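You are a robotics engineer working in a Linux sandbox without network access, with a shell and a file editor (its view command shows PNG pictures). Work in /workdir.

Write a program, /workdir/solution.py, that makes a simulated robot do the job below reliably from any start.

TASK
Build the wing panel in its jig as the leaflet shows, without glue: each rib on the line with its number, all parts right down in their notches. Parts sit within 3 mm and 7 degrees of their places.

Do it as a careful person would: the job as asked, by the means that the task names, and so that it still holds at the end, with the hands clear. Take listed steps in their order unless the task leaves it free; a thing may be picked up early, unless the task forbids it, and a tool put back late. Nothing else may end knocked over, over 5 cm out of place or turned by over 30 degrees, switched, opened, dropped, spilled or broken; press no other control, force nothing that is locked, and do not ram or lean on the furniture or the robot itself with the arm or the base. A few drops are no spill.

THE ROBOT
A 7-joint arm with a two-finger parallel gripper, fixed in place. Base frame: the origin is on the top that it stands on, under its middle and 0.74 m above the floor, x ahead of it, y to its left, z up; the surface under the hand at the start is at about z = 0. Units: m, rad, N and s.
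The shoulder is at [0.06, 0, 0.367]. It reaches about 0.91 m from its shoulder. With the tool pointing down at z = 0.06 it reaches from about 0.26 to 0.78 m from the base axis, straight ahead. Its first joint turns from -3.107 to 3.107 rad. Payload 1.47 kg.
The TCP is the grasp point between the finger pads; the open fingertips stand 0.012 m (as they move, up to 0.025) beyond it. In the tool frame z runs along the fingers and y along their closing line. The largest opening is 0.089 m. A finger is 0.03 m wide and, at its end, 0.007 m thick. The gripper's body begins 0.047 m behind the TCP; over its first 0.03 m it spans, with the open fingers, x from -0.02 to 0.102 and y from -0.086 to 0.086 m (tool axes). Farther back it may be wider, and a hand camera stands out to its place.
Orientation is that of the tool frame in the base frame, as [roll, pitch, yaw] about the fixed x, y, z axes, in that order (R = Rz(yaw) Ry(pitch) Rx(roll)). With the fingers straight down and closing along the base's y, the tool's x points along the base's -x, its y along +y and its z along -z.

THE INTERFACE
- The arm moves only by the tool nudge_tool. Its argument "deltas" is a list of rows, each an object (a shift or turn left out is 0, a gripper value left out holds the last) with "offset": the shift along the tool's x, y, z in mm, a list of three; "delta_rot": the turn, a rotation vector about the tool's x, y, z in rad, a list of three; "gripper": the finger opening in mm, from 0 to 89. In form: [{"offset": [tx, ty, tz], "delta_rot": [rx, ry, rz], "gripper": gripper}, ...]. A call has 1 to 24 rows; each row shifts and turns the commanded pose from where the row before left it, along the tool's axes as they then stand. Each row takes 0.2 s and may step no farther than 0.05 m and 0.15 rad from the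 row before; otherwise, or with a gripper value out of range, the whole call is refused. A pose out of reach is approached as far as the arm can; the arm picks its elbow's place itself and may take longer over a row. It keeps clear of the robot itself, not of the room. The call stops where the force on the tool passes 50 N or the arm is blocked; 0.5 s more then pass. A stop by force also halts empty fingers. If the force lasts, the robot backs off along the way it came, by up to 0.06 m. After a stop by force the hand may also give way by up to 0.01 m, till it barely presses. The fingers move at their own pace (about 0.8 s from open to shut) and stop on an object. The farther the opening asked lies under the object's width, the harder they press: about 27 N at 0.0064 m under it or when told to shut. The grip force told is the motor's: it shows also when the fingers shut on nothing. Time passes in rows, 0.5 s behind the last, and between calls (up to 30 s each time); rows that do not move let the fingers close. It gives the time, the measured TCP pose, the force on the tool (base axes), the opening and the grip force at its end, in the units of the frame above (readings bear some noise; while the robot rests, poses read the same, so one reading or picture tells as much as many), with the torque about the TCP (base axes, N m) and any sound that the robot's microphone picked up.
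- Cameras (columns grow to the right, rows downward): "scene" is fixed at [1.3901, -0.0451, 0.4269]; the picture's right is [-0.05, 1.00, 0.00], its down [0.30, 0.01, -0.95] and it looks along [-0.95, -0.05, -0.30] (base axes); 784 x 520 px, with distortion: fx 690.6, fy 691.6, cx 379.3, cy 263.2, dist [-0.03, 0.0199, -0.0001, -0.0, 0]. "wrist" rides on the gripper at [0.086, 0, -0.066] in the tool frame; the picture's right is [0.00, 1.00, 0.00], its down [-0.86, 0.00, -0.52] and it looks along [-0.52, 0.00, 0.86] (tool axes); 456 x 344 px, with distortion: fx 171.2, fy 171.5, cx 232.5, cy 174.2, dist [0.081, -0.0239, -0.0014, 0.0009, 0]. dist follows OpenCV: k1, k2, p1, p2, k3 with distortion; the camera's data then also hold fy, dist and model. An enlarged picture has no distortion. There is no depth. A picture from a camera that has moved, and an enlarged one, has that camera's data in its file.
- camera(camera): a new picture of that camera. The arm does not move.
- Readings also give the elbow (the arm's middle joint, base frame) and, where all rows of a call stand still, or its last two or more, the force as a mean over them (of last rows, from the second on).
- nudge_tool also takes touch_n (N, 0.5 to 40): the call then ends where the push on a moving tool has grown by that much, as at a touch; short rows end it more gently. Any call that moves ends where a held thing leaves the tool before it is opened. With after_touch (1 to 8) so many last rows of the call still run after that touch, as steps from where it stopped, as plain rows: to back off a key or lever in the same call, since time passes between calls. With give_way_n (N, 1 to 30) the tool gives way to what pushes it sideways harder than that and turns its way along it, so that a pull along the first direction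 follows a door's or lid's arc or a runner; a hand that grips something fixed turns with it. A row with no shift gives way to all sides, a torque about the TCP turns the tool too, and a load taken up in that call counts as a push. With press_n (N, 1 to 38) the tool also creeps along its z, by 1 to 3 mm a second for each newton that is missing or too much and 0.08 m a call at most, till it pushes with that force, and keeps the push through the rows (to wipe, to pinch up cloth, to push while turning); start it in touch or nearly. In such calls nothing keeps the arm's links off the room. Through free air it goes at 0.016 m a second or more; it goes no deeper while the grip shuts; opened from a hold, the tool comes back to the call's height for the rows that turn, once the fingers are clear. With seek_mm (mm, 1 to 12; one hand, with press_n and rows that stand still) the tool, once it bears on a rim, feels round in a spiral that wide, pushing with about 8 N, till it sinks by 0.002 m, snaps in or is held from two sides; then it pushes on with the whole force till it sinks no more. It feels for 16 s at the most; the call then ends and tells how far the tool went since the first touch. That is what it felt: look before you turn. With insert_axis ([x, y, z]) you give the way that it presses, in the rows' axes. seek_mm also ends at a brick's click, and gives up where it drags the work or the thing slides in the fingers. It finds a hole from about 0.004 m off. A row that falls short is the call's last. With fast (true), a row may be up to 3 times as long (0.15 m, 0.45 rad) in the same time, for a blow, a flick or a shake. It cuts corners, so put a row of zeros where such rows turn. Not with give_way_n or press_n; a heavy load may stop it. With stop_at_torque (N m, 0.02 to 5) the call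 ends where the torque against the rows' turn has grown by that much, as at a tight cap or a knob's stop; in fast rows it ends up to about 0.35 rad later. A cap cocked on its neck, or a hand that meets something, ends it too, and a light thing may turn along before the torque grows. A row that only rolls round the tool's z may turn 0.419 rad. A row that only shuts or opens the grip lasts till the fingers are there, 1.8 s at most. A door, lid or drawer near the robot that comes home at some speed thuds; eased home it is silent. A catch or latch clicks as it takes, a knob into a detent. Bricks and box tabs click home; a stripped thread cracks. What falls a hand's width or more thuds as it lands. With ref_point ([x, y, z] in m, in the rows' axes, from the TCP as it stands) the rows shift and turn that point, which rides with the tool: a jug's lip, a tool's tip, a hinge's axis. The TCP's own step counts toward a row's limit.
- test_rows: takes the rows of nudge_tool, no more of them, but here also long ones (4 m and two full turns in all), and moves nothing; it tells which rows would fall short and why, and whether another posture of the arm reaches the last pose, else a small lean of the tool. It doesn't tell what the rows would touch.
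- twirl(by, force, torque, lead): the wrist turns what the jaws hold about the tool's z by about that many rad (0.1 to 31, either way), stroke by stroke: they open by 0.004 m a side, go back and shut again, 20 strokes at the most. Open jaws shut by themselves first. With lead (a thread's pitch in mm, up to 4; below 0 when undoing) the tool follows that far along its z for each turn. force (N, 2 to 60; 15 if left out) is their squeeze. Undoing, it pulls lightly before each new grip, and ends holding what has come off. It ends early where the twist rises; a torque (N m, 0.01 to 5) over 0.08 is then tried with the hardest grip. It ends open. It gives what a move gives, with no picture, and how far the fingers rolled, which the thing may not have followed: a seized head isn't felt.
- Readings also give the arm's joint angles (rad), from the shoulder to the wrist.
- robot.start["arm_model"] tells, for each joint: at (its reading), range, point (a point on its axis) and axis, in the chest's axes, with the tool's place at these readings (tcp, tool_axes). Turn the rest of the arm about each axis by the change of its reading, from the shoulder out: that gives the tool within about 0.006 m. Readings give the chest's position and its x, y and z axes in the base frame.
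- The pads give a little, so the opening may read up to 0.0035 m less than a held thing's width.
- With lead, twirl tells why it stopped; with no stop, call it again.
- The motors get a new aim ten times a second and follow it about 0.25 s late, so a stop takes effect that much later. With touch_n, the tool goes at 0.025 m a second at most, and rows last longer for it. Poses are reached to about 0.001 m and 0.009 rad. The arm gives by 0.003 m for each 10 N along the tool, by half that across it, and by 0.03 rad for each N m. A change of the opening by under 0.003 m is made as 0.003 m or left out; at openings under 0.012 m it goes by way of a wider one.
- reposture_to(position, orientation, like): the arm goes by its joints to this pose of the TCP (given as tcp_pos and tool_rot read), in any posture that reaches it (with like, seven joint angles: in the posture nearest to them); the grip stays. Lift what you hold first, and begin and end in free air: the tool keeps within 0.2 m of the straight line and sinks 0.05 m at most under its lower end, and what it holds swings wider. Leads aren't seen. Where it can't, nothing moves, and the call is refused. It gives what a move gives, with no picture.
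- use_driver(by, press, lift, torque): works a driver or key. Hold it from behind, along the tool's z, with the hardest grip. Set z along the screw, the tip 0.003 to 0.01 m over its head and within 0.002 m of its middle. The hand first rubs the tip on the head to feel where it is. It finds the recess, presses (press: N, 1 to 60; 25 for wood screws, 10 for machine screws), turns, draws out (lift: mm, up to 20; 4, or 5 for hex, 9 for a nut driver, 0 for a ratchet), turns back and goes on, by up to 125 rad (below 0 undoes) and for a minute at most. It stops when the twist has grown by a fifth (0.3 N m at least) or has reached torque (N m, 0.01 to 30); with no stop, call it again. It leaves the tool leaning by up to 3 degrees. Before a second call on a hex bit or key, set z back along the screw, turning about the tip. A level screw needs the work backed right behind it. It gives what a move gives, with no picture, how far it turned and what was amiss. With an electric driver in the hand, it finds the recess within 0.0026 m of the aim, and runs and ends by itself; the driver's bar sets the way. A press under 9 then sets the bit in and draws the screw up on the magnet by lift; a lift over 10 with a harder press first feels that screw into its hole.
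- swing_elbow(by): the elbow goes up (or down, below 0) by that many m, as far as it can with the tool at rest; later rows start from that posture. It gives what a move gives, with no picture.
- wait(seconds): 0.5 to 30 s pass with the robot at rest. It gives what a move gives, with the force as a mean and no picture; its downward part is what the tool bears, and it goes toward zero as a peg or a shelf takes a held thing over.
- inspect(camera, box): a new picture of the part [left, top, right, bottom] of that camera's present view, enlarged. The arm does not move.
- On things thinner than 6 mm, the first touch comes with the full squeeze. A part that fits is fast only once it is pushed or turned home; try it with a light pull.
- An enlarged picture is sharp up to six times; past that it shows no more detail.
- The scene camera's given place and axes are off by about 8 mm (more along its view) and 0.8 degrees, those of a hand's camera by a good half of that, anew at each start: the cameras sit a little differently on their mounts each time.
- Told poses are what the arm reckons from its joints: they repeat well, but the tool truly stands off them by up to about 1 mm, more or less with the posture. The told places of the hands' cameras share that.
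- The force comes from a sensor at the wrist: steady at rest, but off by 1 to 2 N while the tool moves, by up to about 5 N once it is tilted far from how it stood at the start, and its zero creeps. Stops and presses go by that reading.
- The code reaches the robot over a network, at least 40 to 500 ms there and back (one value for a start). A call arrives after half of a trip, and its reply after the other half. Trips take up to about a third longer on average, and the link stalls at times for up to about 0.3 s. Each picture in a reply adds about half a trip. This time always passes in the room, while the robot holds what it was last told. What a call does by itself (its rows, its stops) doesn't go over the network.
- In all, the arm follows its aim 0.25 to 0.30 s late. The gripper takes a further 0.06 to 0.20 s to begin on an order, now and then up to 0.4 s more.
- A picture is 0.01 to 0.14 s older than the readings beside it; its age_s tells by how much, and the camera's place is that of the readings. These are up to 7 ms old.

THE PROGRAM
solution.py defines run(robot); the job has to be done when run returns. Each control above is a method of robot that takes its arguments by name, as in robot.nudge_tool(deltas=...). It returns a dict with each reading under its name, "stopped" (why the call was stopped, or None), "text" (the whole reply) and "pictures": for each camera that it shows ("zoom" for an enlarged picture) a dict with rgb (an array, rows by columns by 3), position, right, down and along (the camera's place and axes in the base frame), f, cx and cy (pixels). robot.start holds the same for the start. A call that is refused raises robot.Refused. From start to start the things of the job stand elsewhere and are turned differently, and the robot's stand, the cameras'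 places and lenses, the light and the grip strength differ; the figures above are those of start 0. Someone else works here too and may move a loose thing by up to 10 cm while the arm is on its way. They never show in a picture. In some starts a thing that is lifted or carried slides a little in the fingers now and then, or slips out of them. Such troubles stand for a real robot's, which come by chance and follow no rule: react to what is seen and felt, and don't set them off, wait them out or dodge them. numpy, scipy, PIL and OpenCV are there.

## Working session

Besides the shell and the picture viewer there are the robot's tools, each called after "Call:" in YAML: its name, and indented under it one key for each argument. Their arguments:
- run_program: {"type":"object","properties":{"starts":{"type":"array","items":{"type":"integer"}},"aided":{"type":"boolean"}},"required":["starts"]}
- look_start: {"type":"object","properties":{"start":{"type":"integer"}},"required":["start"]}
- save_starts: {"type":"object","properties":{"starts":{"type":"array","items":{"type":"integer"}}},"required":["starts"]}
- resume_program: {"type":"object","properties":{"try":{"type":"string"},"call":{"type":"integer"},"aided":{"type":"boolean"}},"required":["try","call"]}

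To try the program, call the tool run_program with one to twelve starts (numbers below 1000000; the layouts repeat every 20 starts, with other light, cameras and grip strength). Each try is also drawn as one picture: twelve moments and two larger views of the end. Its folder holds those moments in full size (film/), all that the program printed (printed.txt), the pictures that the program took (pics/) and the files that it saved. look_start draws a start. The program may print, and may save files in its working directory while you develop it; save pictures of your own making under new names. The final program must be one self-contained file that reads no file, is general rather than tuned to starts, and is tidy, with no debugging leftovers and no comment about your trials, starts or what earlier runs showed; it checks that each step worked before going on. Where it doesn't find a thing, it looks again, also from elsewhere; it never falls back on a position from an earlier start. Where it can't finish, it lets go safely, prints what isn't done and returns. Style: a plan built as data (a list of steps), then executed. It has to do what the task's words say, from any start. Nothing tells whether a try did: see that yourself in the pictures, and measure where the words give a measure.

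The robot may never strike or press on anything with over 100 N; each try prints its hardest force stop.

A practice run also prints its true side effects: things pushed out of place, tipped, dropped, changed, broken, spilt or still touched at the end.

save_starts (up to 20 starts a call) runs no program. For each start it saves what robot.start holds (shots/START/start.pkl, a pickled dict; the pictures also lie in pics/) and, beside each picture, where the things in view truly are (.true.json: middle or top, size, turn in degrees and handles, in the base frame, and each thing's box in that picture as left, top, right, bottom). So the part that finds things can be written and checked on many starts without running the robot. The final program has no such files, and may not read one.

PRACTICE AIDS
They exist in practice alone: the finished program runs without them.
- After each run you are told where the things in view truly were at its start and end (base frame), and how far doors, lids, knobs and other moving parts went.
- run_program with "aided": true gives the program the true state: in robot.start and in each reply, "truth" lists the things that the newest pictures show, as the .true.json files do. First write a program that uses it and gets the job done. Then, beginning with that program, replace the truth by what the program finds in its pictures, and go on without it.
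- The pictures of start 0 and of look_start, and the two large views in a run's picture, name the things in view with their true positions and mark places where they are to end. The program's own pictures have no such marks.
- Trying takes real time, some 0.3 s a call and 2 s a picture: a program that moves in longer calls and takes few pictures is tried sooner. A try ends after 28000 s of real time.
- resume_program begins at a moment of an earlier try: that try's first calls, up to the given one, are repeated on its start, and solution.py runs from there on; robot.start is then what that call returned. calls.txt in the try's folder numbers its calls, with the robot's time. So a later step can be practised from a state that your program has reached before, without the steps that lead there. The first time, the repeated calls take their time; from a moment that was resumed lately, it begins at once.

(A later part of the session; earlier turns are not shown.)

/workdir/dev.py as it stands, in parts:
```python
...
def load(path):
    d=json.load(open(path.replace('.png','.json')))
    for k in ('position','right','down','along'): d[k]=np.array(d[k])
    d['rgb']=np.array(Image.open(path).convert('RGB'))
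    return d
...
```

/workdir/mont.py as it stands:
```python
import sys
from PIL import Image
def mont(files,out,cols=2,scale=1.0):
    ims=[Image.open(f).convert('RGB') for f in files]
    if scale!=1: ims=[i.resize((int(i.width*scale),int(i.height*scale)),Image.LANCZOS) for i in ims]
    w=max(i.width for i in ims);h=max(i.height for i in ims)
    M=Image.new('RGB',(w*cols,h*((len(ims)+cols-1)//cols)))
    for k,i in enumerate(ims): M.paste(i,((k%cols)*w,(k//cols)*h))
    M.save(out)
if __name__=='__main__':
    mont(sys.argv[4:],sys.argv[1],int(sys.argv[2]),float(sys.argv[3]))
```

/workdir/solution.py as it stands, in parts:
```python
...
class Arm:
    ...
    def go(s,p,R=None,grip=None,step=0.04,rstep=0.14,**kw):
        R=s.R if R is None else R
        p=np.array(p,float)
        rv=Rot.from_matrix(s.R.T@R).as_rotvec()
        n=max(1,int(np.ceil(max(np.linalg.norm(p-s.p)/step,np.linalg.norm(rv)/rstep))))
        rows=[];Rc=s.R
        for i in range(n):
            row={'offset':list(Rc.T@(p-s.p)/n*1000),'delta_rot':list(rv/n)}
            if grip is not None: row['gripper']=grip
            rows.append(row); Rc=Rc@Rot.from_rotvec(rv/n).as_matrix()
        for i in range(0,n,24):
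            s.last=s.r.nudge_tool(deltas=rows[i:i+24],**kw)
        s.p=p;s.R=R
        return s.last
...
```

View /workdir/tmp/a.png

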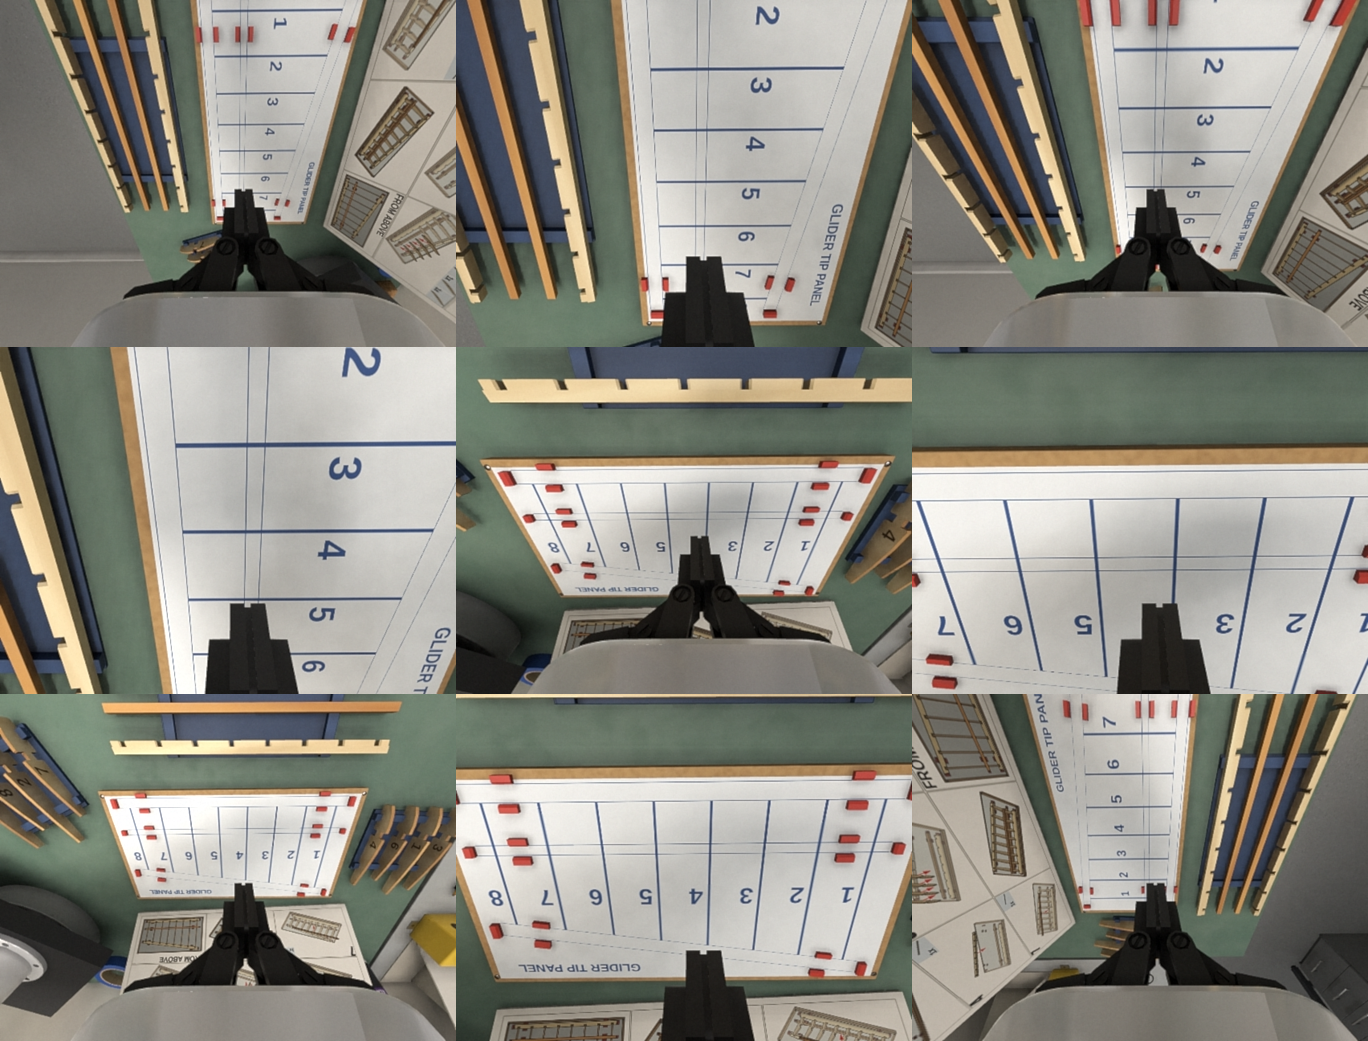

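```bash
cd /workdir; python3 mont.py tmp/a.png 4 0.5 $(for i in $(seq 0 19); do echo shots/$i/pics/000_scene.png; done); cat runs/006_start0/pics/006_zoom.json; echo; cat runs/006_start0/pics/007_zoom.json; echo; cat shots/0/pics/000_wrist.json; head -20 runs/006_start0/calls.txt; python3 - <<'E'
import pickle
d=pickle.load(open('shots/0/start.pkl','rb'))
print(d.keys()); print({k:(v if k!='rgb' else v.shape) for k,v in d['pictures']['wrist'].items()})
for i in range(20):
    d=pickle.load(open(f'shots/{i}/start.pkl','rb'));s=d['pictures']['scene'];w=d['pictures']['wrist'];print(i,[round(x,2) for x in s['position']],round(s['f']),s['rgb'].shape,round(w['f'],1),w['rgb'].shape,d['tcp_pos'],d['joint angles'])
E
```

```text
{"position": [0.5173, -0.2045, 0.2665], "right": [-0.7071, -0.7071, 0.0024], "down": [-0.6036, 0.6052, 0.519], "along": [-0.3684, 0.3655, -0.8548], "f": 179.7, "cx": 234.1, "cy": 174.4, "age_s": 0.041}
{"position": [0.5174, -0.2044, 0.2667], "right": [-0.7069, -0.7073, 0.0024], "down": [-0.6039, 0.6053, 0.5186], "along": [-0.3682, 0.3651, -0.8551], "f": 353.2, "cx": 229.2, "cy": 228.1, "age_s": 0.041}
{"position": [0.2171, -0.2294, 0.3788], "right": [-0.0002, 1.0, 0.0007], "down": [0.8565, -0.0002, 0.5161], "along": [0.5161, 0.0007, -0.8565], "f": 171.2, "cx": 232.5, "cy": 174.2, "fy": 171.5, "dist": [0.081, -0.0239, -0.0014, 0.0009, 0], "model": "radial", "age_s": 0.042}1 2.6 s nudge_tool
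2 6.5 s nudge_tool
3 8.9 s nudge_tool
4 10.2 s nudge_tool
5 10.4 s inspect
6 10.6 s inspect
7 11.9 s nudge_tool
8 12.1 s inspect
9 12.4 s inspect
10 15.6 s nudge_tool
11 15.7 s inspect
12 15.9 s inspect
13 17.4 s nudge_tool
14 17.8 s inspect
15 18.0 s inspect
16 21.2 s nudge_tool
17 21.3 s inspect
18 21.5 s inspect
19 22.9 s nudge_tool
20 23.0 s inspect
dict_keys(['stopped', 'text', 'time_s', 'tcp_pos', 'tool_rot', 'wrist_force', 'torque', 'opening', 'grasp_force', 'joint angles', 'elbow', 'chest position', 'chest axes', 'pictures', 'arm_model'])
{'position': array([ 0.2171, -0.2294,  0.3788]), 'right': array([-2.e-04,  1.e+00,  7.e-04]), 'down': array([ 8.565e-01, -2.000e-04,  5.161e-01]), 'along': array([ 5.161e-01,  7.000e-04, -8.565e-01]), 'f': 171.2, 'cx': 232.5, 'cy': 174.2, 'fy': 171.5, 'dist': array([ 0.081 , -0.0239, -0.0014,  0.0009,  0.    ]), 'model': 'radial', 'age_s': 0.042, 'rgb': (344, 456, 3)}
0 [np.float64(1.39), np.float64(-0.05), np.float64(0.43)] 691 (520, 784, 3) 171.2 (344, 456, 3) [0.303, -0.2293, 0.3123] [-0.848, -0.45, 0.084, 2.515, 0.042, 1.077, 2.349]
1 [np.float64(1.54), np.float64(-0.53), np.float64(0.66)] 691 (520, 784, 3) 171.2 (344, 456, 3) [0.4757, 0.2425, 0.2453] [0.173, 0.145, 0.365, 2.124, -0.066, 0.885, -2.564]
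2 [np.float64(1.14), np.float64(-0.49), np.float64(0.51)] 615 (520, 784, 3) 171.2 (344, 456, 3) [0.2157, -0.3528, 0.2589] [-1.257, -0.19, 0.098, 2.45, 0.024, 0.88, 1.967]
3 [np.float64(0.21), np.float64(0.9), np.float64(0.63)] 691 (520, 784, 3) 171.2 (344, 456, 3) [0.4629, -0.0084, 0.258] [1.44, -0.686, -1.33, 2.344, -0.752, 1.124, -2.583]
4 [np.float64(0.3), np.float64(0.73), np.float64(0.4)] 691 (520, 784, 3) 171.2 (344, 456, 3) [0.4506, 0.1053, 0.3076] [1.604, -0.593, -1.176, 2.271, -0.59, 1.192, -2.4]
5 [np.float64(0.39), np.float64(0.77), np.float64(0.46)] 691 (520, 784, 3) 171.2 (344, 456, 3) [0.4215, -0.192, 0.3401] [-0.92, -0.227, 0.401, 2.222, 0.099, 1.131, 2.569]
6 [np.float64(1.29), np.float64(-0.29), np.float64(0.41)] 691 (520, 784, 3) 171.2 (344, 456, 3) [0.5235, 0.1065, 0.2406] [-1.073, 0.668, 1.463, 2.101, -0.766, 1.098, -2.368]
7 [np.float64(1.73), np.float64(-0.02), np.float64(0.55)] 691 (520, 784, 3) 171.2 (344, 456, 3) [0.4524, 0.0974, 0.3107] [1.595, -0.613, -1.175, 2.264, -0.604, 1.211, -2.407]
8 [np.float64(1.39), np.float64(-0.19), np.float64(0.53)] 691 (520, 784, 3) 171.2 (344, 456, 3) [0.4623, -0.0254, 0.2932] [1.276, -0.576, -1.199, 2.304, -0.592, 1.145, -2.728]
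9 [np.float64(0.13), np.float64(0.74), np.float64(0.4)] 691 (520, 784, 3) 171.2 (344, 456, 3) [0.5123, -0.1502, 0.2524] [0.068, 0.12, -0.4, 2.133, 0.059, 0.899, 2.777]
10 [np.float64(1.61), np.float64(-0.61), np.float64(0.51)] 691 (520, 784, 3) 171.2 (344, 456, 3) [0.4516, -0.1267, 0.3142] [-1.011, -0.225, 0.658, 2.267, 0.157, 1.061, 2.698]
11 [np.float64(0.55), np.float64(0.69), np.float64(0.53)] 691 (520, 784, 3) 171.2 (344, 456, 3) [0.4612, 0.0355, 0.2769] [1.464, -0.586, -1.251, 2.328, -0.627, 1.11, -2.559]
12 [np.float64(1.27), np.float64(-0.19), np.float64(0.4)] 666 (520, 784, 3) 171.2 (344, 456, 3) [0.3303, -0.1558, 0.2799] [-0.962, -0.539, 0.415, 2.641, 0.248, 1.018, 2.41]
13 [np.float64(0.15), np.float64(0.65), np.float64(0.35)] 691 (520, 784, 3) 171.2 (344, 456, 3) [0.389, -0.3574, 0.3053] [-0.815, 0.072, -0.012, 2.021, 0.0, 1.045, 2.313]
14 [np.float64(1.19), np.float64(-0.98), np.float64(0.49)] 691 (520, 784, 3) 171.2 (344, 456, 3) [0.1877, -0.3662, 0.3281] [-1.339, -0.272, 0.096, 2.32, 0.028, 1.094, 1.88]
15 [np.float64(1.6), np.float64(-0.74), np.float64(0.37)] 691 (520, 784, 3) 171.2 (344, 456, 3) [0.4619, -0.0313, 0.3053] [1.464, 1.061, -1.932, 2.229, 0.956, 1.517, 2.295]
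16 [np.float64(1.32), np.float64(-0.12), np.float64(0.36)] 691 (520, 784, 3) 171.2 (344, 456, 3) [0.283, -0.2564, 0.251] [-0.927, -0.339, 0.07, 2.615, 0.031, 0.864, 2.264]
17 [np.float64(0.15), np.float64(0.71), np.float64(0.37)] 691 (520, 784, 3) 171.2 (344, 456, 3) [0.2988, -0.2593, 0.3238] [-0.916, -0.394, 0.082, 2.436, 0.035, 1.098, 2.285]
18 [np.float64(1.37), np.float64(0.03), np.float64(0.51)] 691 (520, 784, 3) 171.2 (344, 456, 3) [0.5322, -0.0515, 0.2512] [-1.435, 0.752, 1.536, 2.086, -0.831, 1.178, -2.658]
19 [np.float64(1.36), np.float64(-0.07), np.float64(0.44)] 691 (520, 784, 3) 171.2 (344, 456, 3) [0.4924, 0.0866, 0.2508] [-1.297, 0.574, 1.614, 2.229, -0.675, 1.054, -2.438]
```

View /workdir/tmp/a.png

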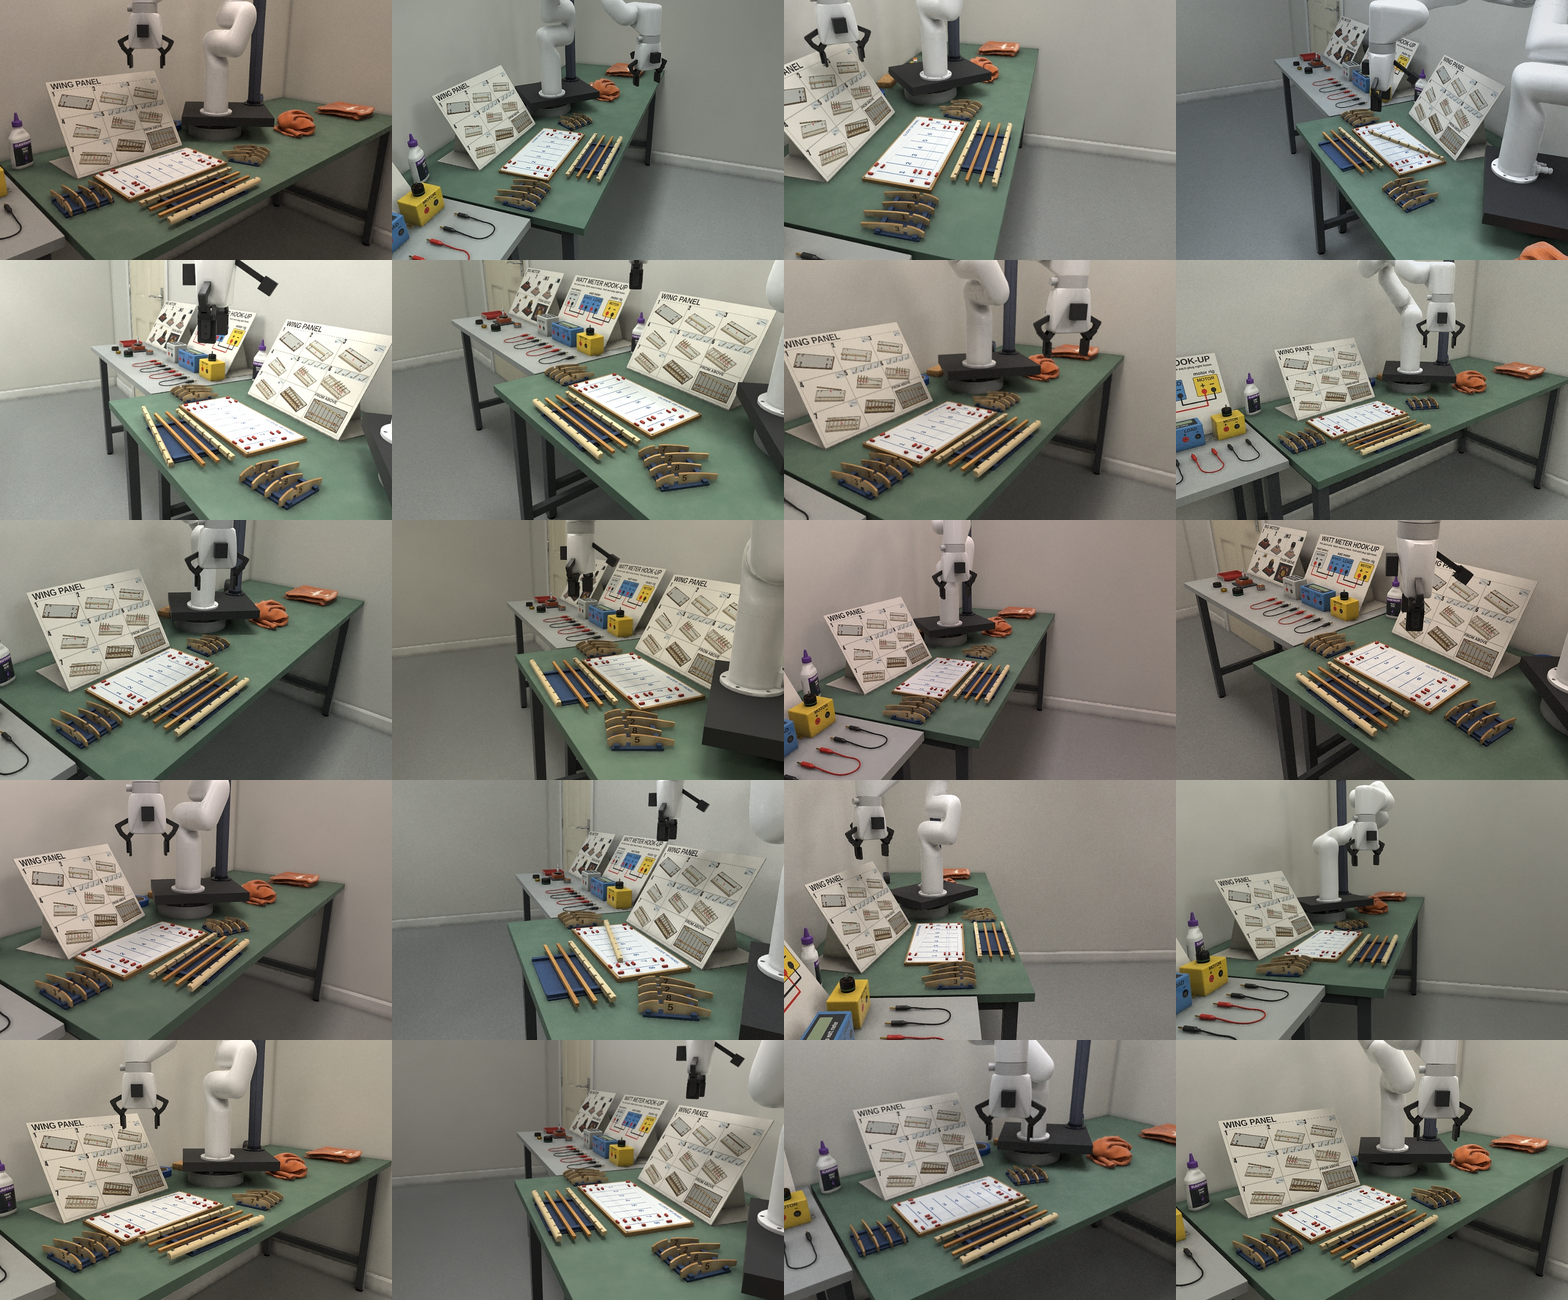

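View /workdir/tmp/b.png

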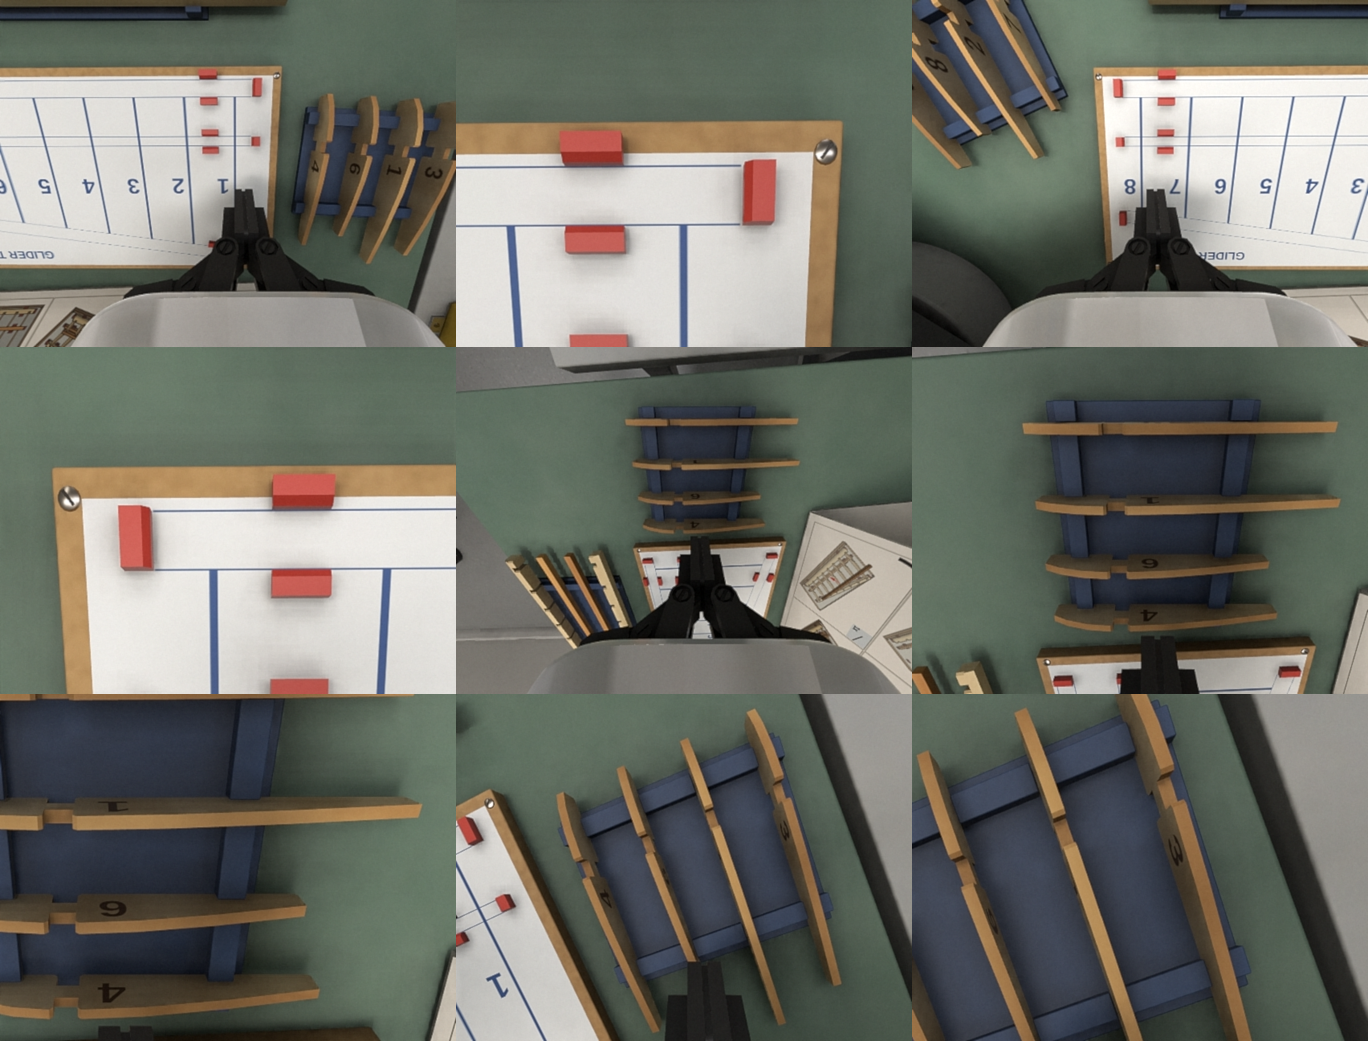

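```bash
mkdir -p /workdir/src && cd /workdir && cat > src/a_geom.py <<'E'
"""Builds the wing panel in its jig.

Lengths are in metres, save the drawings of the jig and the parts, which are in
millimetres. Poses are 4 x 4 matrices. The jig's frame lies on the plan, in the
middle of the spar's line: x runs from rib 1 to rib 8, y toward the trailing
edge, z up. Every part has x along its length and z = 0 at its underside.
"""
import itertools

import cv2
import numpy as np
from scipy import ndimage
from scipy.spatial import ConvexHull
from scipy.spatial.transform import Rotation

MM = 0.001


# ---------------------------------------------------------------- poses

def frame(position=(0, 0, 0), turn=(0, 0, 0)):
    """The pose with this position and this rotation vector."""
    pose = np.eye(4)
    pose[:3, :3] = Rotation.from_rotvec(turn).as_matrix()
    pose[:3, 3] = position
    return pose


def inverse(pose):
    return np.linalg.inv(pose)


def carry(pose, points):
    """Points given in a pose's frame, in the frame that the pose is given in."""
    return np.asarray(points, float) @ pose[:3, :3].T + pose[:3, 3]


def step_between(start, end):
    """Shift and rotation vector from one pose to another, in the first one's axes."""
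    step = inverse(start) @ end
    return np.r_[step[:3, 3], Rotation.from_matrix(step[:3, :3]).as_rotvec()]


def stepped(pose, step):
    return pose @ frame(step[:3], step[3:])


def raised(pose, height):
    return frame((0, 0, height)) @ pose


def heading_of(pose):
    return np.arctan2(pose[1, 0], pose[0, 0])


def wrapped(angle):
    return (angle + np.pi) % (2 * np.pi) - np.pi


def unit(vectors):
    return vectors / np.maximum(np.linalg.norm(vectors, axis=-1, keepdims=True), 1e-12)


def pointing_down(position, heading):
    """The tool's pose with the fingers straight down and its x along the heading."""
    return frame(position, (0, 0, heading)) @ frame(turn=(np.pi, 0, 0))


# ---------------------------------------------------------------- shapes

class Shape:
    """A union of convex solids, each given by its corners in millimetres."""

    def __init__(self, solids, colour=None):
        self.colour = colour
        self.solids = [np.asarray(corners, float) * MM for corners in solids]
        self.corners = np.vstack(self.solids)
        hulls = [ConvexHull(corners) for corners in self.solids]
        faces = [np.unique(hull.equations.round(7), axis=0) for hull in hulls]
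        most = max(map(len, faces))
        self.planes = np.array([np.resize(planes, (most, 4)) for planes in faces])
        if colour:
            self.sample_edges(hulls)

    def sample_edges(self, hulls):
        """Points along the outer edges, with each one's direction and two face normals."""
        samples = []
        for hull in hulls:
            for i, neighbours in enumerate(hull.neighbors):
                for j in neighbours[neighbours > i]:
                    normals = hull.equations[[i, j], :3]
                    if normals[0] @ normals[1] > 0.9999:
                        continue
                    a, b = hull.points[np.intersect1d(hull.simplices[i], hull.simplices[j])]
                    length = np.linalg.norm(b - a)
                    if length < 2.5 * MM:
                        continue
                    count = int(max(2.2 * np.sqrt(length / MM), length / (5 * MM)))
                    for share in (np.arange(count) + 1) / (count + 1):
                        samples.append((a + share * (b - a), (b - a) / length, *normals))
        samples = np.array(samples)
        exposed = np.ones(len(samples), bool)
        for own, other in ((2, 3), (3, 2)):
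            normal = samples[:, own]
            inward = unit(normal * np.sum(normal * samples[:, other], 1, keepdims=True)
                          - samples[:, other])
            exposed &= ~self.holds(samples[:, 0] + (0.2 * inward + 0.05 * normal) * MM)
        samples = samples[exposed]
        self.points, self.tangents, self.normals = samples[:, 0], samples[:, 1], samples[:, 2:]

    def heights(self, points):
        """How far each point lies outside each face of each solid."""
        return np.einsum('ni,spi->nsp', points, self.planes[..., :3]) + self.planes[..., 3]

    def holds(self, points, margin=0.0):
        return (self.heights(points).max(2) < margin).any(1)

    def cuts(self, starts, ends):
        """Which of the segments pass through the shape."""
        first, last = self.heights(starts), self.heights(ends)
        with np.errstate(divide='ignore', invalid='ignore'):
            share = first / (first - last)
        enter = np.where(last < first, share, 0).max(2)
        leave = np.where(last > first, share, 1).min(2)
        beside = ((first > 0) & (last > 0)).any(2)
        return ((enter < leave) & ~beside).any(1)


def box(xs, ys, zs):
    return list(itertools.product(xs, ys, zs))


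# ---------------------------------------------------------------- the kit

RIB_LINES = (np.arange(8) - 3.5) * 42
HALF_SPAN = 161
LEADING_LINE = -42.5
TRAILING_LINE = 94.7
SWEEP = np.arctan(-0.1396)
TOP_SPAR_HEIGHT = 17
PLAN_HEIGHT = 12 * MM
TEETH = list(zip(np.r_[-HALF_SPAN, RIB_LINES + 2.45], np.r_[RIB_LINES - 2.45, HALF_SPAN]))


def tooth(span, ys, tops):
    """The wood between two notches of an edge strip; its upper corners are eased."""
    return [corner for y, top in zip(ys, tops) for x, ease in zip(span, (1.5, -1.5))
            for corner in ((x, y, 0), (x, y, top - 1.5), (x + ease, y, top))]


def leading_edge():
    nose = [(-6.5, 0), (0.5, 0), (0.5, 14), (-2.5, 13), (-5.2, 11), (-6.5, 8)]
    body = [(x, y, z) for x in (-HALF_SPAN, HALF_SPAN) for y, z in nose]
    return Shape([body] + [tooth(span, (0.5, 6.5), (14, 14)) for span in TEETH], 'wood')


def trailing_edge():
    body = [(x, y, z) for x in (-HALF_SPAN, HALF_SPAN)
            for y, top in ((-0.5, 11), (6.5, 9.5)) for z in (0, top)]
    solids = [body] + [tooth(span, (-6.5, -0.5), (11, 11)) for span in TEETH]
    sweep_back = np.array([[1, 0, 0], [np.tan(SWEEP), 1, 0], [0, 0, 1]])
    to_own_axes = frame(turn=(0, 0, -SWEEP))[:3, :3] @ sweep_back
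    return Shape([np.array(solid) @ to_own_axes.T for solid in solids], 'wood')


def spar():
    return Shape([box((-HALF_SPAN, HALF_SPAN), (-4, 4), (0, 8))], 'wood')


def rib(number):
    """x runs from the spar notches toward the nose."""
    tail = -78.2 - (7 - number) * 5.86
    front = [(4.4, 1.3), (5.7, 0), (40.1, 0), (41.4, 1.3), (41.4, 13.5), (32.3, 18.8),
             (19.7, 23.4), (5.9, 25), (4.4, 23.5)]
    web = [(-4.4, 8.2), (4.4, 8.2), (4.4, 17), (-4.4, 17)]
    rear = [(-4.4, 1.3), (-5.7, 0), (tail + 1.3, 0), (tail, 1.3), (tail, 11.2),
            (tail * 2 / 3, 18.2), (tail * 0.3, 23.5), (-5.9, 25), (-4.4, 23.5)]
    return Shape([[(x, y, z) for x, z in outline for y in (-2, 2)]
                  for outline in (front, web, rear)], 'wood')


def jig_blocks():
    """The red blocks that hold the strips; the side toward the strip is eased."""
    def block(place, turn, half_length, width, height):
        section = [(0, 0), (width, 0), (width, height), (2, height), (0, height - 2)]
        corners = [(x, y, z) for x in (-half_length, half_length) for y, z in section]
        return carry(frame((*place, 0), (0, 0, turn)), corners)

    blocks = []
    for line, half, sweep in ((LEADING_LINE, 6.5, 0), (0, 4, 0), (TRAILING_LINE, 6.5, SWEEP)):
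        for end in (-1, 1):
            for side in (-1, 1):
                place = (126 * end, line + 126 * end * np.tan(sweep) + side * (half + 0.45))
                blocks.append(block(place, sweep + (side < 0) * np.pi, 7, 6, 5))
            place = (161.5 * end, line + 165 * end * np.tan(sweep))
            blocks.append(block(place, -end * np.pi / 2, half, 7, 6))
    return Shape(blocks, 'red')


BLOCKS = jig_blocks()
LINES = Shape([box((x - 1, x + 1), (-36, TRAILING_LINE - 6.5 + x * np.tan(SWEEP)), (-0.02, 0))
               for x in RIB_LINES], 'blue')
BOARD = Shape([box((-184, 184), (-58.5, 131), (-12, -0.1))])


def fingertip_depth(opening):
    """How far the fingertips stand beyond the TCP; they swing out as they close."""
    return np.sqrt(0.055 ** 2 - (opening / 2 - 0.009) ** 2) - 0.030


def hand(opening):
    """The gripper in the tool's frame."""
    pad, tip = opening / 2 / MM, fingertip_depth(opening) / MM
    solids = [box((-45, 45), (-65, 65), (-150, -47))]
    for side in (-1, 1):
        solids += [box((-15, 15), (side * pad, side * (pad + 7)), (tip - 15, tip)),
                   box((-15, 15), (side * pad, side * (pad + 14)), (tip - 50, tip - 15)),
                   [(x, side * y, z) for x in (-18, 18) for y, z in
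                    ((pad, tip - 42), (pad + 22, tip - 42), (pad + 55, -50), (0, -50))]]
    return Shape(solids)
E
cat > src/b_vision.py <<'E'


# ---------------------------------------------------------------- pictures

class Camera:
    """One of the robot's cameras, with what has been learnt about it."""

    def __init__(self, name, picture):
        self.name = name
        self.lens = picture
        self.mount = np.eye(4)      # from its told pose to its true one
        self.gains = np.ones(3)     # make the plan's paper grey

    def box_round(self, told, points):
        """The part of the view that holds these points, from that told pose."""
        local = carry(inverse(told @ self.mount), points)
        ahead = local[:, :2] / np.maximum(local[:, 2:], 0.01)
        square = np.minimum(np.sum(ahead ** 2, 1, keepdims=True), 3)
        k1, k2 = self.lens.get('dist', (0, 0))[:2]
        pixels = (ahead * (1 + k1 * square + k2 * square ** 2) * self.lens['f']
                  + (self.lens['cx'], self.lens['cy']))
        size = np.array(self.lens['rgb'].shape[1::-1])
        low, high = np.clip(pixels.min(0), 0, size), np.clip(pixels.max(0), 0, size)
        half = size * np.clip(np.max((high - low) / size), 1 / 6, 1) / 2
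        middle = np.clip((low + high) / 2, half, size - half)
        return [int(round(value)) for value in (*(middle - half), *(middle + half))]


def told_pose(picture):
    pose = frame(picture['position'])
    axes = np.column_stack([picture[name] for name in ('right', 'down', 'along')])
    pose[:3, :3] = Rotation.from_matrix(axes).as_matrix()
    return pose


def likeness(rgb, colour):
    """How much each white-balanced pixel looks like wood, red or blue, from 0 to 1."""
    red, green, blue = np.moveaxis(rgb / (rgb.sum(-1, keepdims=True) + 20), -1, 0)
    if colour == 'wood':
        value = (np.minimum(red - blue, 2.5 * (green - blue) - 0.3 * (red - green)) - 0.025) / 0.06
    elif colour == 'red':
        value = (red - green - np.abs(green - blue) * 1.5 - 0.05) / 0.1
    else:
        value = (blue - red - 0.02) / 0.08
    return np.clip(value, 0, 1)


class Shot:
    """An undistorted picture, with the gripper as it stood then."""

    def __init__(self, camera, picture, tool, opening):
        self.camera = camera
        self.told = told_pose(picture)
        self.f = picture['f']
        self.centre = np.array([picture['cx'], picture['cy']])
        self.raw = np.asarray(picture['rgb'], np.float32)
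        self.size = np.array(self.raw.shape[1::-1])
        self.gripper = (hand(opening), tool)

    @property
    def pose(self):
        return self.told @ self.camera.mount

    @property
    def rgb(self):
        return self.raw * self.camera.gains.astype(np.float32)

    def project(self, points):
        """Pixels of the points, and their depths."""
        local = carry(inverse(self.pose), points)
        depth = np.maximum(local[..., 2], 1e-3)
        return local[..., :2] / depth[..., None] * self.f + self.centre, depth

    def on_level(self, pixels, height):
        """Where the rays of these pixels meet the level at that height."""
        rays = np.c_[(pixels - self.centre) / self.f, np.ones(len(pixels))] @ self.pose[:3, :3].T
        return self.pose[:3, 3] + rays * ((height - self.pose[2, 3]) / rays[:, 2:])

    def within(self, pixels, margin=0):
        return np.all((pixels >= margin) & (pixels <= self.size - 1 - margin), axis=-1)

    def mask(self, shape, pose):
        """The pixels that the shape covers."""
        mask = np.zeros(self.size[::-1], np.uint8)
        for corners in shape.solids:
            pixels = np.clip(self.project(carry(pose, corners))[0], -20000, 20000)
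            outline = cv2.convexHull((pixels * 16).round().astype(np.int32))
            cv2.fillConvexPoly(mask, outline, 1, shift=4)
        return mask > 0


def sample(image, pixels):
    return cv2.remap(image, pixels.astype(np.float32), None, cv2.INTER_LINEAR)


class Edges:
    """Where a shot shows the edges of a shape that is thought to be at a pose.

    Each edge point that is found gives a plane through the camera in which
    that point of the shape has to lie.
    """

    def __init__(self, shot, shape, pose, reach, others=()):
        self.shot = shot
        eye = carry(inverse(pose), shot.pose[:3, 3])
        sight = unit(eye - shape.points)
        facing = np.einsum('nfi,ni->nf', shape.normals, sight)
        outline = facing.prod(1) <= 0
        crease = (facing.min(1) > 0.15) & (np.prod(shape.normals, 1).sum(1) < 0.5)
        fine = reach <= 1.5 * MM and shape.colour == 'wood'
        pixels, depth = shot.project(carry(pose, shape.points))
        chosen = np.flatnonzero((outline | (crease & fine)) & shot.within(pixels, 4)
                                & (np.abs(np.sum(sight * shape.tangents, 1)) < 0.94))
        outward = unit(shape.normals[chosen].sum(1))
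        beside = carry(pose, shape.points[chosen] + 0.1 * MM * outward)
        beyond = beside - 0.15 * sight[chosen] @ pose[:3, :3].T
        hidden, backed = np.zeros((2, len(chosen)), bool)
        for other, place in [(shape, pose), shot.gripper, *others]:
            back = inverse(place)
            hidden |= other.cuts(carry(back, beside), carry(back, shot.pose[None, :3, 3]))
            if other.colour == shape.colour:
                backed |= other.cuts(carry(back, beside), carry(back, beyond))
        clear = outline[chosen] & ~backed
        keep = ~hidden & (clear | fine)
        chosen, clear, outward = chosen[keep], clear[keep], outward[keep]

        points, pixels = shape.points[chosen], pixels[chosen]
        along = unit(shot.project(carry(pose, points + MM * shape.tangents[chosen]))[0] - pixels)
        across = along[:, ::-1] * (1, -1)
        out = shot.project(carry(pose, points + 0.1 * MM * outward))[0] - pixels
        across *= np.where(np.sum(out * across, 1) < 0, -1, 1)[:, None]
        pixel_size = depth[chosen] / shot.f
        shift, found = self.trace(shape.colour, pixels, along, across, clear,
                                  reach / pixel_size + 1)

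        self.expected = clear.sum()
        self.met = np.sum(clear & found & (np.abs(shift) < 0.5 * MM / pixel_size + 1))
        seen = (pixels + shift[:, None] * across - shot.centre) / shot.f
        self.planes = unit(np.c_[across, -np.sum(across * seen, 1)])[found]
        self.points = points[found]
        self.noise = (0.15 * MM + 0.4 * pixel_size[found] + 0.2 * reach)

    def trace(self, colour, pixels, along, across, clear, reach):
        """Searches across each edge; gives the shift in pixels and whether it was found."""
        if not len(pixels):
            return np.zeros(0), np.zeros(0, bool)
        span = int(min(reach.max(), 60)) + 4
        shifts = np.arange(-span, span + 1)
        tracks = pixels[:, None] + shifts[:, None] * across[:, None]
        rgb = self.shot.rgb
        colours = np.mean([sample(rgb, tracks + side * along[:, None]) for side in (-1, 0, 1)], 0)
        slope = np.linalg.norm(ndimage.gaussian_filter1d(colours, 0.7, axis=1, order=1), axis=2)
        contrast = slope / (np.linalg.norm(colours, axis=2) + 40)
        like = likeness(colours, colour)
        inside = np.maximum(np.roll(like, 1, 1), np.roll(like, 2, 1))
        outside = np.minimum(np.roll(like, -2, 1), np.roll(like, -3, 1))
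        peak = (slope >= np.roll(slope, 1, 1)) & (slope > np.roll(slope, -1, 1))
        merit = np.where(clear[:, None], (inside - outside > 0.4) * np.sqrt(contrast),
                         (inside > 0.5) * (contrast > 0.03) * contrast)
        merit *= peak * (np.abs(shifts) <= np.minimum(reach, span - 4)[:, None])
        merit *= self.shot.within(tracks, 3) * np.exp(-(shifts / reach[:, None]) ** 2)
        rows, best = np.arange(len(pixels)), merit.argmax(1)
        before, top, after = (slope[rows, (best + i) % len(shifts)] for i in (-1, 0, 1))
        fraction = (after - before) / np.maximum(2 * (2 * top - before - after), 1e-6)
        return shifts[best] + np.clip(fraction, -0.5, 0.5), merit[rows, best] > 0


def adjust(pose, prior, spread, edges, camera=None):
    """The pose that best explains the edges, given a prior pose and its spread.

    With a camera, its mount is improved as well. Every shot may be off by a
    little on its own, as the arm's told pose is.
    """
    shots = list(dict.fromkeys(found.shot for found in edges))
    slack = np.zeros((len(shots), 6))
    mount_spread = np.array([0.015] * 6 if camera else [1e-7] * 6)
    stiffness = np.r_[spread, mount_spread, ([0.3 * MM] * 3 + [0.001] * 3) * len(shots)] ** -2.0
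    for _ in range(4):
        mount = step_between(np.eye(4), camera.mount) if camera else np.zeros(6)
        matrix = np.diag(stiffness)
        pull = -stiffness * np.r_[-step_between(pose, prior), mount, slack.ravel()]
        for found in edges:
            index = shots.index(found.shot)
            to_camera = inverse(stepped(found.shot.pose, slack[index])) @ pose
            seen = carry(to_camera, found.points)
            misses = np.sum(seen * found.planes, 1)
            normals = found.planes @ to_camera[:3, :3]
            by_camera = -np.c_[found.planes, np.cross(seen, found.planes)]
            slopes = np.c_[normals, np.cross(found.points, normals),
                           by_camera * (found.shot.camera is camera), by_camera]
            weights = 0.5 / (found.noise ** 2 + misses ** 2)
            columns = np.r_[:12, 12 + 6 * index:18 + 6 * index]
            matrix[np.ix_(columns, columns)] += slopes.T @ (slopes * weights[:, None])
            pull[columns] -= slopes.T @ (misses * weights)
        change = np.linalg.solve(matrix, pull)
        pose = stepped(pose, change[:6])
        slack += change[12:].reshape(-1, 6)
        if camera:
            camera.mount = stepped(camera.mount, change[6:12])
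    return pose


def fit(shots, shapes, pose, spread, reaches, others=()):
    """Moves shapes that share a pose onto their edges in the shots, from coarse to fine."""
    prior = pose
    for reach in reaches:
        edges = [Edges(shot, shape, pose, reach * MM, others) for shot in shots for shape in shapes]
        pose = adjust(pose, prior, spread, edges)
    return pose, [Edges(shot, shape, pose, MM, others) for shot in shots for shape in shapes]


def agreement(edges):
    """The share of the outline that was seen where it should be."""
    return sum(found.met for found in edges) / max(sum(found.expected for found in edges), 20)


def best_shift(shot, shape, pose, reach):
    """The pose shifted across the view to where the shape's colour matches best."""
    depth = shot.project(pose[:3, 3])[1]
    span = int(reach * shot.f / depth)
    drawn = cv2.GaussianBlur(shot.mask(shape, pose).astype(np.float32), (0, 0), span / 15)
    like = np.pad(likeness(shot.rgb, shape.colour), span)
    shift = np.array(cv2.minMaxLoc(cv2.matchTemplate(like, drawn, cv2.TM_CCORR))[3]) - span
    return frame(shot.pose[:3, :2] @ shift * depth / shot.f) @ pose


def spot_jig(shot):
    """The jig's rough pose from the pattern of its red blocks, or None."""
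    red = (likeness(shot.rgb, 'red') > 0.5).astype(np.uint8)
    _, _, stats, middles = cv2.connectedComponentsWithStats(red)
    area = stats[1:, cv2.CC_STAT_AREA] * (shot.pose[2, 3] / shot.f / MM) ** 2
    spots = shot.on_level(middles[1:][(area > 12) & (area < 400)][:80], PLAN_HEIGHT + 4 * MM)
    spots = spots[:, 0] + 1j * spots[:, 1]
    blocks = np.array([complex(*corners.mean(0)[:2]) for corners in BLOCKS.solids])
    most, pose = 10, None
    for a, b in itertools.combinations(blocks, 2):
        if abs(b - a) < 0.24:
            continue
        turns = (spots[None] - spots[:, None]) / (b - a)
        for i, j in np.argwhere(np.abs(np.abs(turns) - 1) < 0.07):
            places = spots[i] + (blocks - a) * turns[i, j]
            misses = np.abs(places[:, None] - spots).min(1)
            votes = np.sum(np.clip(1.5 - misses / (5 * MM), 0, 1))
            if votes > most:
                origin = spots[i] - a * turns[i, j]
                most = votes
                pose = frame((origin.real, origin.imag, PLAN_HEIGHT), (0, 0, np.angle(turns[i, j])))
    return pose
E
cat > src/c_arm.py <<'E'


# ---------------------------------------------------------------- the arm

SHOULDER = np.array([0.06, 0, 0.367])
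WRIST_OFFSET = (0.247, 0.076)       # of the wrist from the TCP: along the tool and across it
STRETCH = (0.155, 0.642)            # the usable distances from the shoulder to the wrist
ELBOW_UP = [-0.2, 0, 0, 1.9, 0, 1.2, -0.2]


class Trouble(Exception):
    """Something did not go as planned; the step may be tried again."""


def in_reach(pose):
    arm = pose[:3, 3] - SHOULDER
    along = arm @ pose[:3, 2]
    across = np.sqrt(max(arm @ arm - along ** 2, 0))
    return STRETCH[0] <= np.hypot(along - WRIST_OFFSET[0], across - WRIST_OFFSET[1]) <= STRETCH[1]


def bearing_of(position):
    return np.arctan2(position[1] - SHOULDER[1], position[0] - SHOULDER[0])


def leaned_into_reach(pose):
    """The pose, leaned toward or away from the robot as little as brings it into reach."""
    bearing = bearing_of(pose[:3, 3])
    axis = pose[:3, :3].T @ (np.sin(bearing), -np.cos(bearing), 0)
    for lean in sorted(np.arange(-60, 61) / 100, key=abs):
        if in_reach(pose @ frame(turn=axis * lean)):
            return pose @ frame(turn=axis * lean)
    return pose


def way_between(start, end):
    """Poses along a straight line; the hand turns the way round that its last joint allows."""
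    ends = []
    for pose in (start, end):
        bearing = bearing_of(pose[:3, 3])
        heading = bearing + wrapped(heading_of(pose) - bearing)
        lean = step_between(pointing_down(pose[:3, 3], heading), pose)[3:]
        ends.append(np.r_[pose[:3, 3], heading, lean])
    change = ends[1] - ends[0]
    count = int(max(np.linalg.norm(change[:3]) / 0.04, np.linalg.norm(change[3:]) / 0.13)) + 1
    stops = (ends[0] + change * i / count for i in range(1, count))
    return [leaned_into_reach(pointing_down(stop[:3], stop[3]) @ frame(turn=stop[4:]))
            for stop in stops] + [end]


class Arm:
    """Moves the tool by poses, and takes pictures."""

    def __init__(self, robot):
        self.robot = robot
        self.note(robot.start)
        self.aim = self.at
        pictures = robot.start['pictures']
        self.wrist, self.scene = (Camera(name, pictures[name]) for name in ('wrist', 'scene'))
        self.wrist_on_tool = inverse(self.at) @ told_pose(pictures['wrist'])

    def note(self, reply):
        self.at = frame(reply['tcp_pos'], Rotation.from_euler('xyz', reply['tool_rot']).as_rotvec())
        self.opening = reply['opening']
        self.force = np.array(reply['wrist_force'])

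    def follow(self, poses, opening=None, stride=0.045, **options):
        """Goes through the poses. Tells whether it got to the last without being stopped."""
        rows = []
        for pose in poses:
            step = step_between(self.aim, pose)
            count = int(max(np.linalg.norm(step[:3]) / stride, np.linalg.norm(step[3:]) / 0.145)) + 1
            for i in range(count):
                turned = Rotation.from_rotvec(step[3:] * i / count).inv().apply(step[:3])
                rows.append({'offset': (turned / count / MM).tolist(),
                             'delta_rot': (step[3:] / count).tolist()})
            self.aim = pose
        if opening is not None:
            rows[0]['gripper'] = opening / MM
        for first in range(0, len(rows), 24):
            reply = self.robot.nudge_tool(deltas=rows[first:first + 24], **options)
            self.note(reply)
            if reply['stopped']:
                self.aim = self.at
                return False
        miss = step_between(self.at, self.aim)
        if np.linalg.norm(miss[:3]) > 2 * MM or np.linalg.norm(miss[3:]) > 0.02:
            self.aim = self.at
            return False
        return True

    def go(self, *poses, opening=None):
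        """Moves through free air."""
        for _ in range(3):
            stops = [self.aim, *poses]
            way = [pose for pair in zip(stops, stops[1:]) for pose in way_between(*pair)]
            if self.follow(way, opening):
                return
            poses = poses[-1:]
        raise Trouble('the arm did not get where it was sent')

    def travel(self, pose, height, opening=None):
        """Goes up to at least that height, across, and down to the pose."""
        height = max(height, pose[2, 3])
        self.go(leaned_into_reach(raised(self.aim, max(height - self.aim[2, 3], 0))),
                leaned_into_reach(raised(pose, height - pose[2, 3])), pose, opening=opening)

    def grip(self, opening):
        self.follow([self.aim], opening)

    def unfold(self):
        """Rises clear of the bench and takes up a plain posture with the elbow up."""
        self.go(leaned_into_reach(raised(self.aim, max(0.40 - self.aim[2, 3], 0))))
        self.note(self.robot.reposture_to(position=[0.45, -0.08, 0.40],
                                          orientation=[np.pi, 0, 0], like=ELBOW_UP))
        self.aim = self.at

    def shoot(self, camera, points=None):
        """A picture of the given points, enlarged as far as they allow."""
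        part = [0, 0, *camera.lens['rgb'].shape[1::-1]]
        if points is not None:
            told = self.at @ self.wrist_on_tool if camera is self.wrist else told_pose(camera.lens)
            part = camera.box_round(told, points)
        picture = self.robot.inspect(camera=camera.name, box=part)['pictures']['zoom']
        return Shot(camera, picture, self.at, self.opening)
E
cat > src/dev_collect.py <<'E'

import pickle
LOG=[]
def keep(tag,shot):
    LOG.append((tag,shot.camera.name,dict(position=shot.told[:3,3],right=shot.told[:3,0],down=shot.told[:3,1],along=shot.told[:3,2],f=shot.f,cx=shot.centre[0],cy=shot.centre[1],rgb=shot.raw.astype(np.uint8)),shot.gripper[1],ARM.opening))
    return shot
def run(robot):
    global ARM
    arm=ARM=Arm(robot)
    arm.unfold()
    arm.go(pointing_down((0.45,-0.15,0.38),0),opening=0.0)
    s=keep('find',arm.shoot(arm.wrist,box((0.15,0.68),(-0.45,0.15),(0,))))
    jig=spot_jig(s)
    print('jig',jig[:3,3],heading_of(jig))
    h=heading_of(jig)
    board=carry(jig,np.array(box((-200,200),(-75,145),(0,)))*MM)
    keep('scene',arm.shoot(arm.scene,carry(jig,np.array(box((-215,215),(-90,160),(0,)))*MM)))
    for turn,z,lean in ((0,0.32,0),(-90,0.30,0),(-180,0.32,0),(-180,0.13,0),(-90,0.13,0),(-90,0.22,0.4),(-90,0.22,-0.4)):
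        p=pointing_down(carry(jig,(0,0.025,0)),h+np.radians(turn))@frame(turn=(lean,0,0))@frame((-0.03*(z<0.25),0,-z))
        try: arm.go(leaned_into_reach(p))
        except Trouble as e: print(turn,z,lean,e)
        keep('cal',arm.shoot(arm.wrist,board))
    for u,v in ((280,-30),(280,-200),(0,-200),(0,-30),(-280,-30),(-280,-200)):
        p=pointing_down(carry(jig,(u*MM,(v+86)*MM,0.24)),h-np.pi/2)
        for _ in range(40):
            if in_reach(p): break
            r=p[:2,3]-SHOULDER[:2];n=np.linalg.norm(r);p[:2,3]+=r/n*(0.01 if n<0.4 else -0.01)
        try: arm.go(p)
        except Trouble as e: print(u,v,e)
        keep('wide',arm.shoot(arm.wrist,carry(jig,np.array(box((u-260,u+260),(v-70,v+200),(0,)))*MM)))
        keep('tile',arm.shoot(arm.wrist,carry(jig,np.array(box((u-150,u+150),(v-50,v+170),(0,)))*MM)))
    pickle.dump((LOG,robot.start['pictures']),open('log.pkl','wb'))
E
cat src/a_geom.py src/b_vision.py src/c_arm.py src/dev_collect.py > solution.py
python3 - <<'E'
import time;t=time.time()
from solution import *
print(time.time()-t)
for s in (leading_edge(),trailing_edge(),spar(),rib(1),BLOCKS,LINES): print(len(s.points),s.planes.shape)
import dev,pickle
st=pickle.load(open('shots/0/start.pkl','rb'))
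cam=Camera('wrist',st['pictures']['wrist'])
p=dev.load('runs/006_start0/pics/017_zoom.png')
s=Shot(cam,p,told_pose(p),0.0)
t=time.time();j=spot_jig(s);print(time.time()-t,j[:3,3],heading_of(j))
E
```

```text
0.3726682662963867
915 (10, 8, 4)
761 (10, 8, 4)
304 (1, 6, 4)
336 (3, 11, 4)
1388 (18, 7, 4)
792 (8, 6, 4)
0.0640408992767334 [ 0.45390444 -0.14263753  0.012     ] 2.3641720980799867
```

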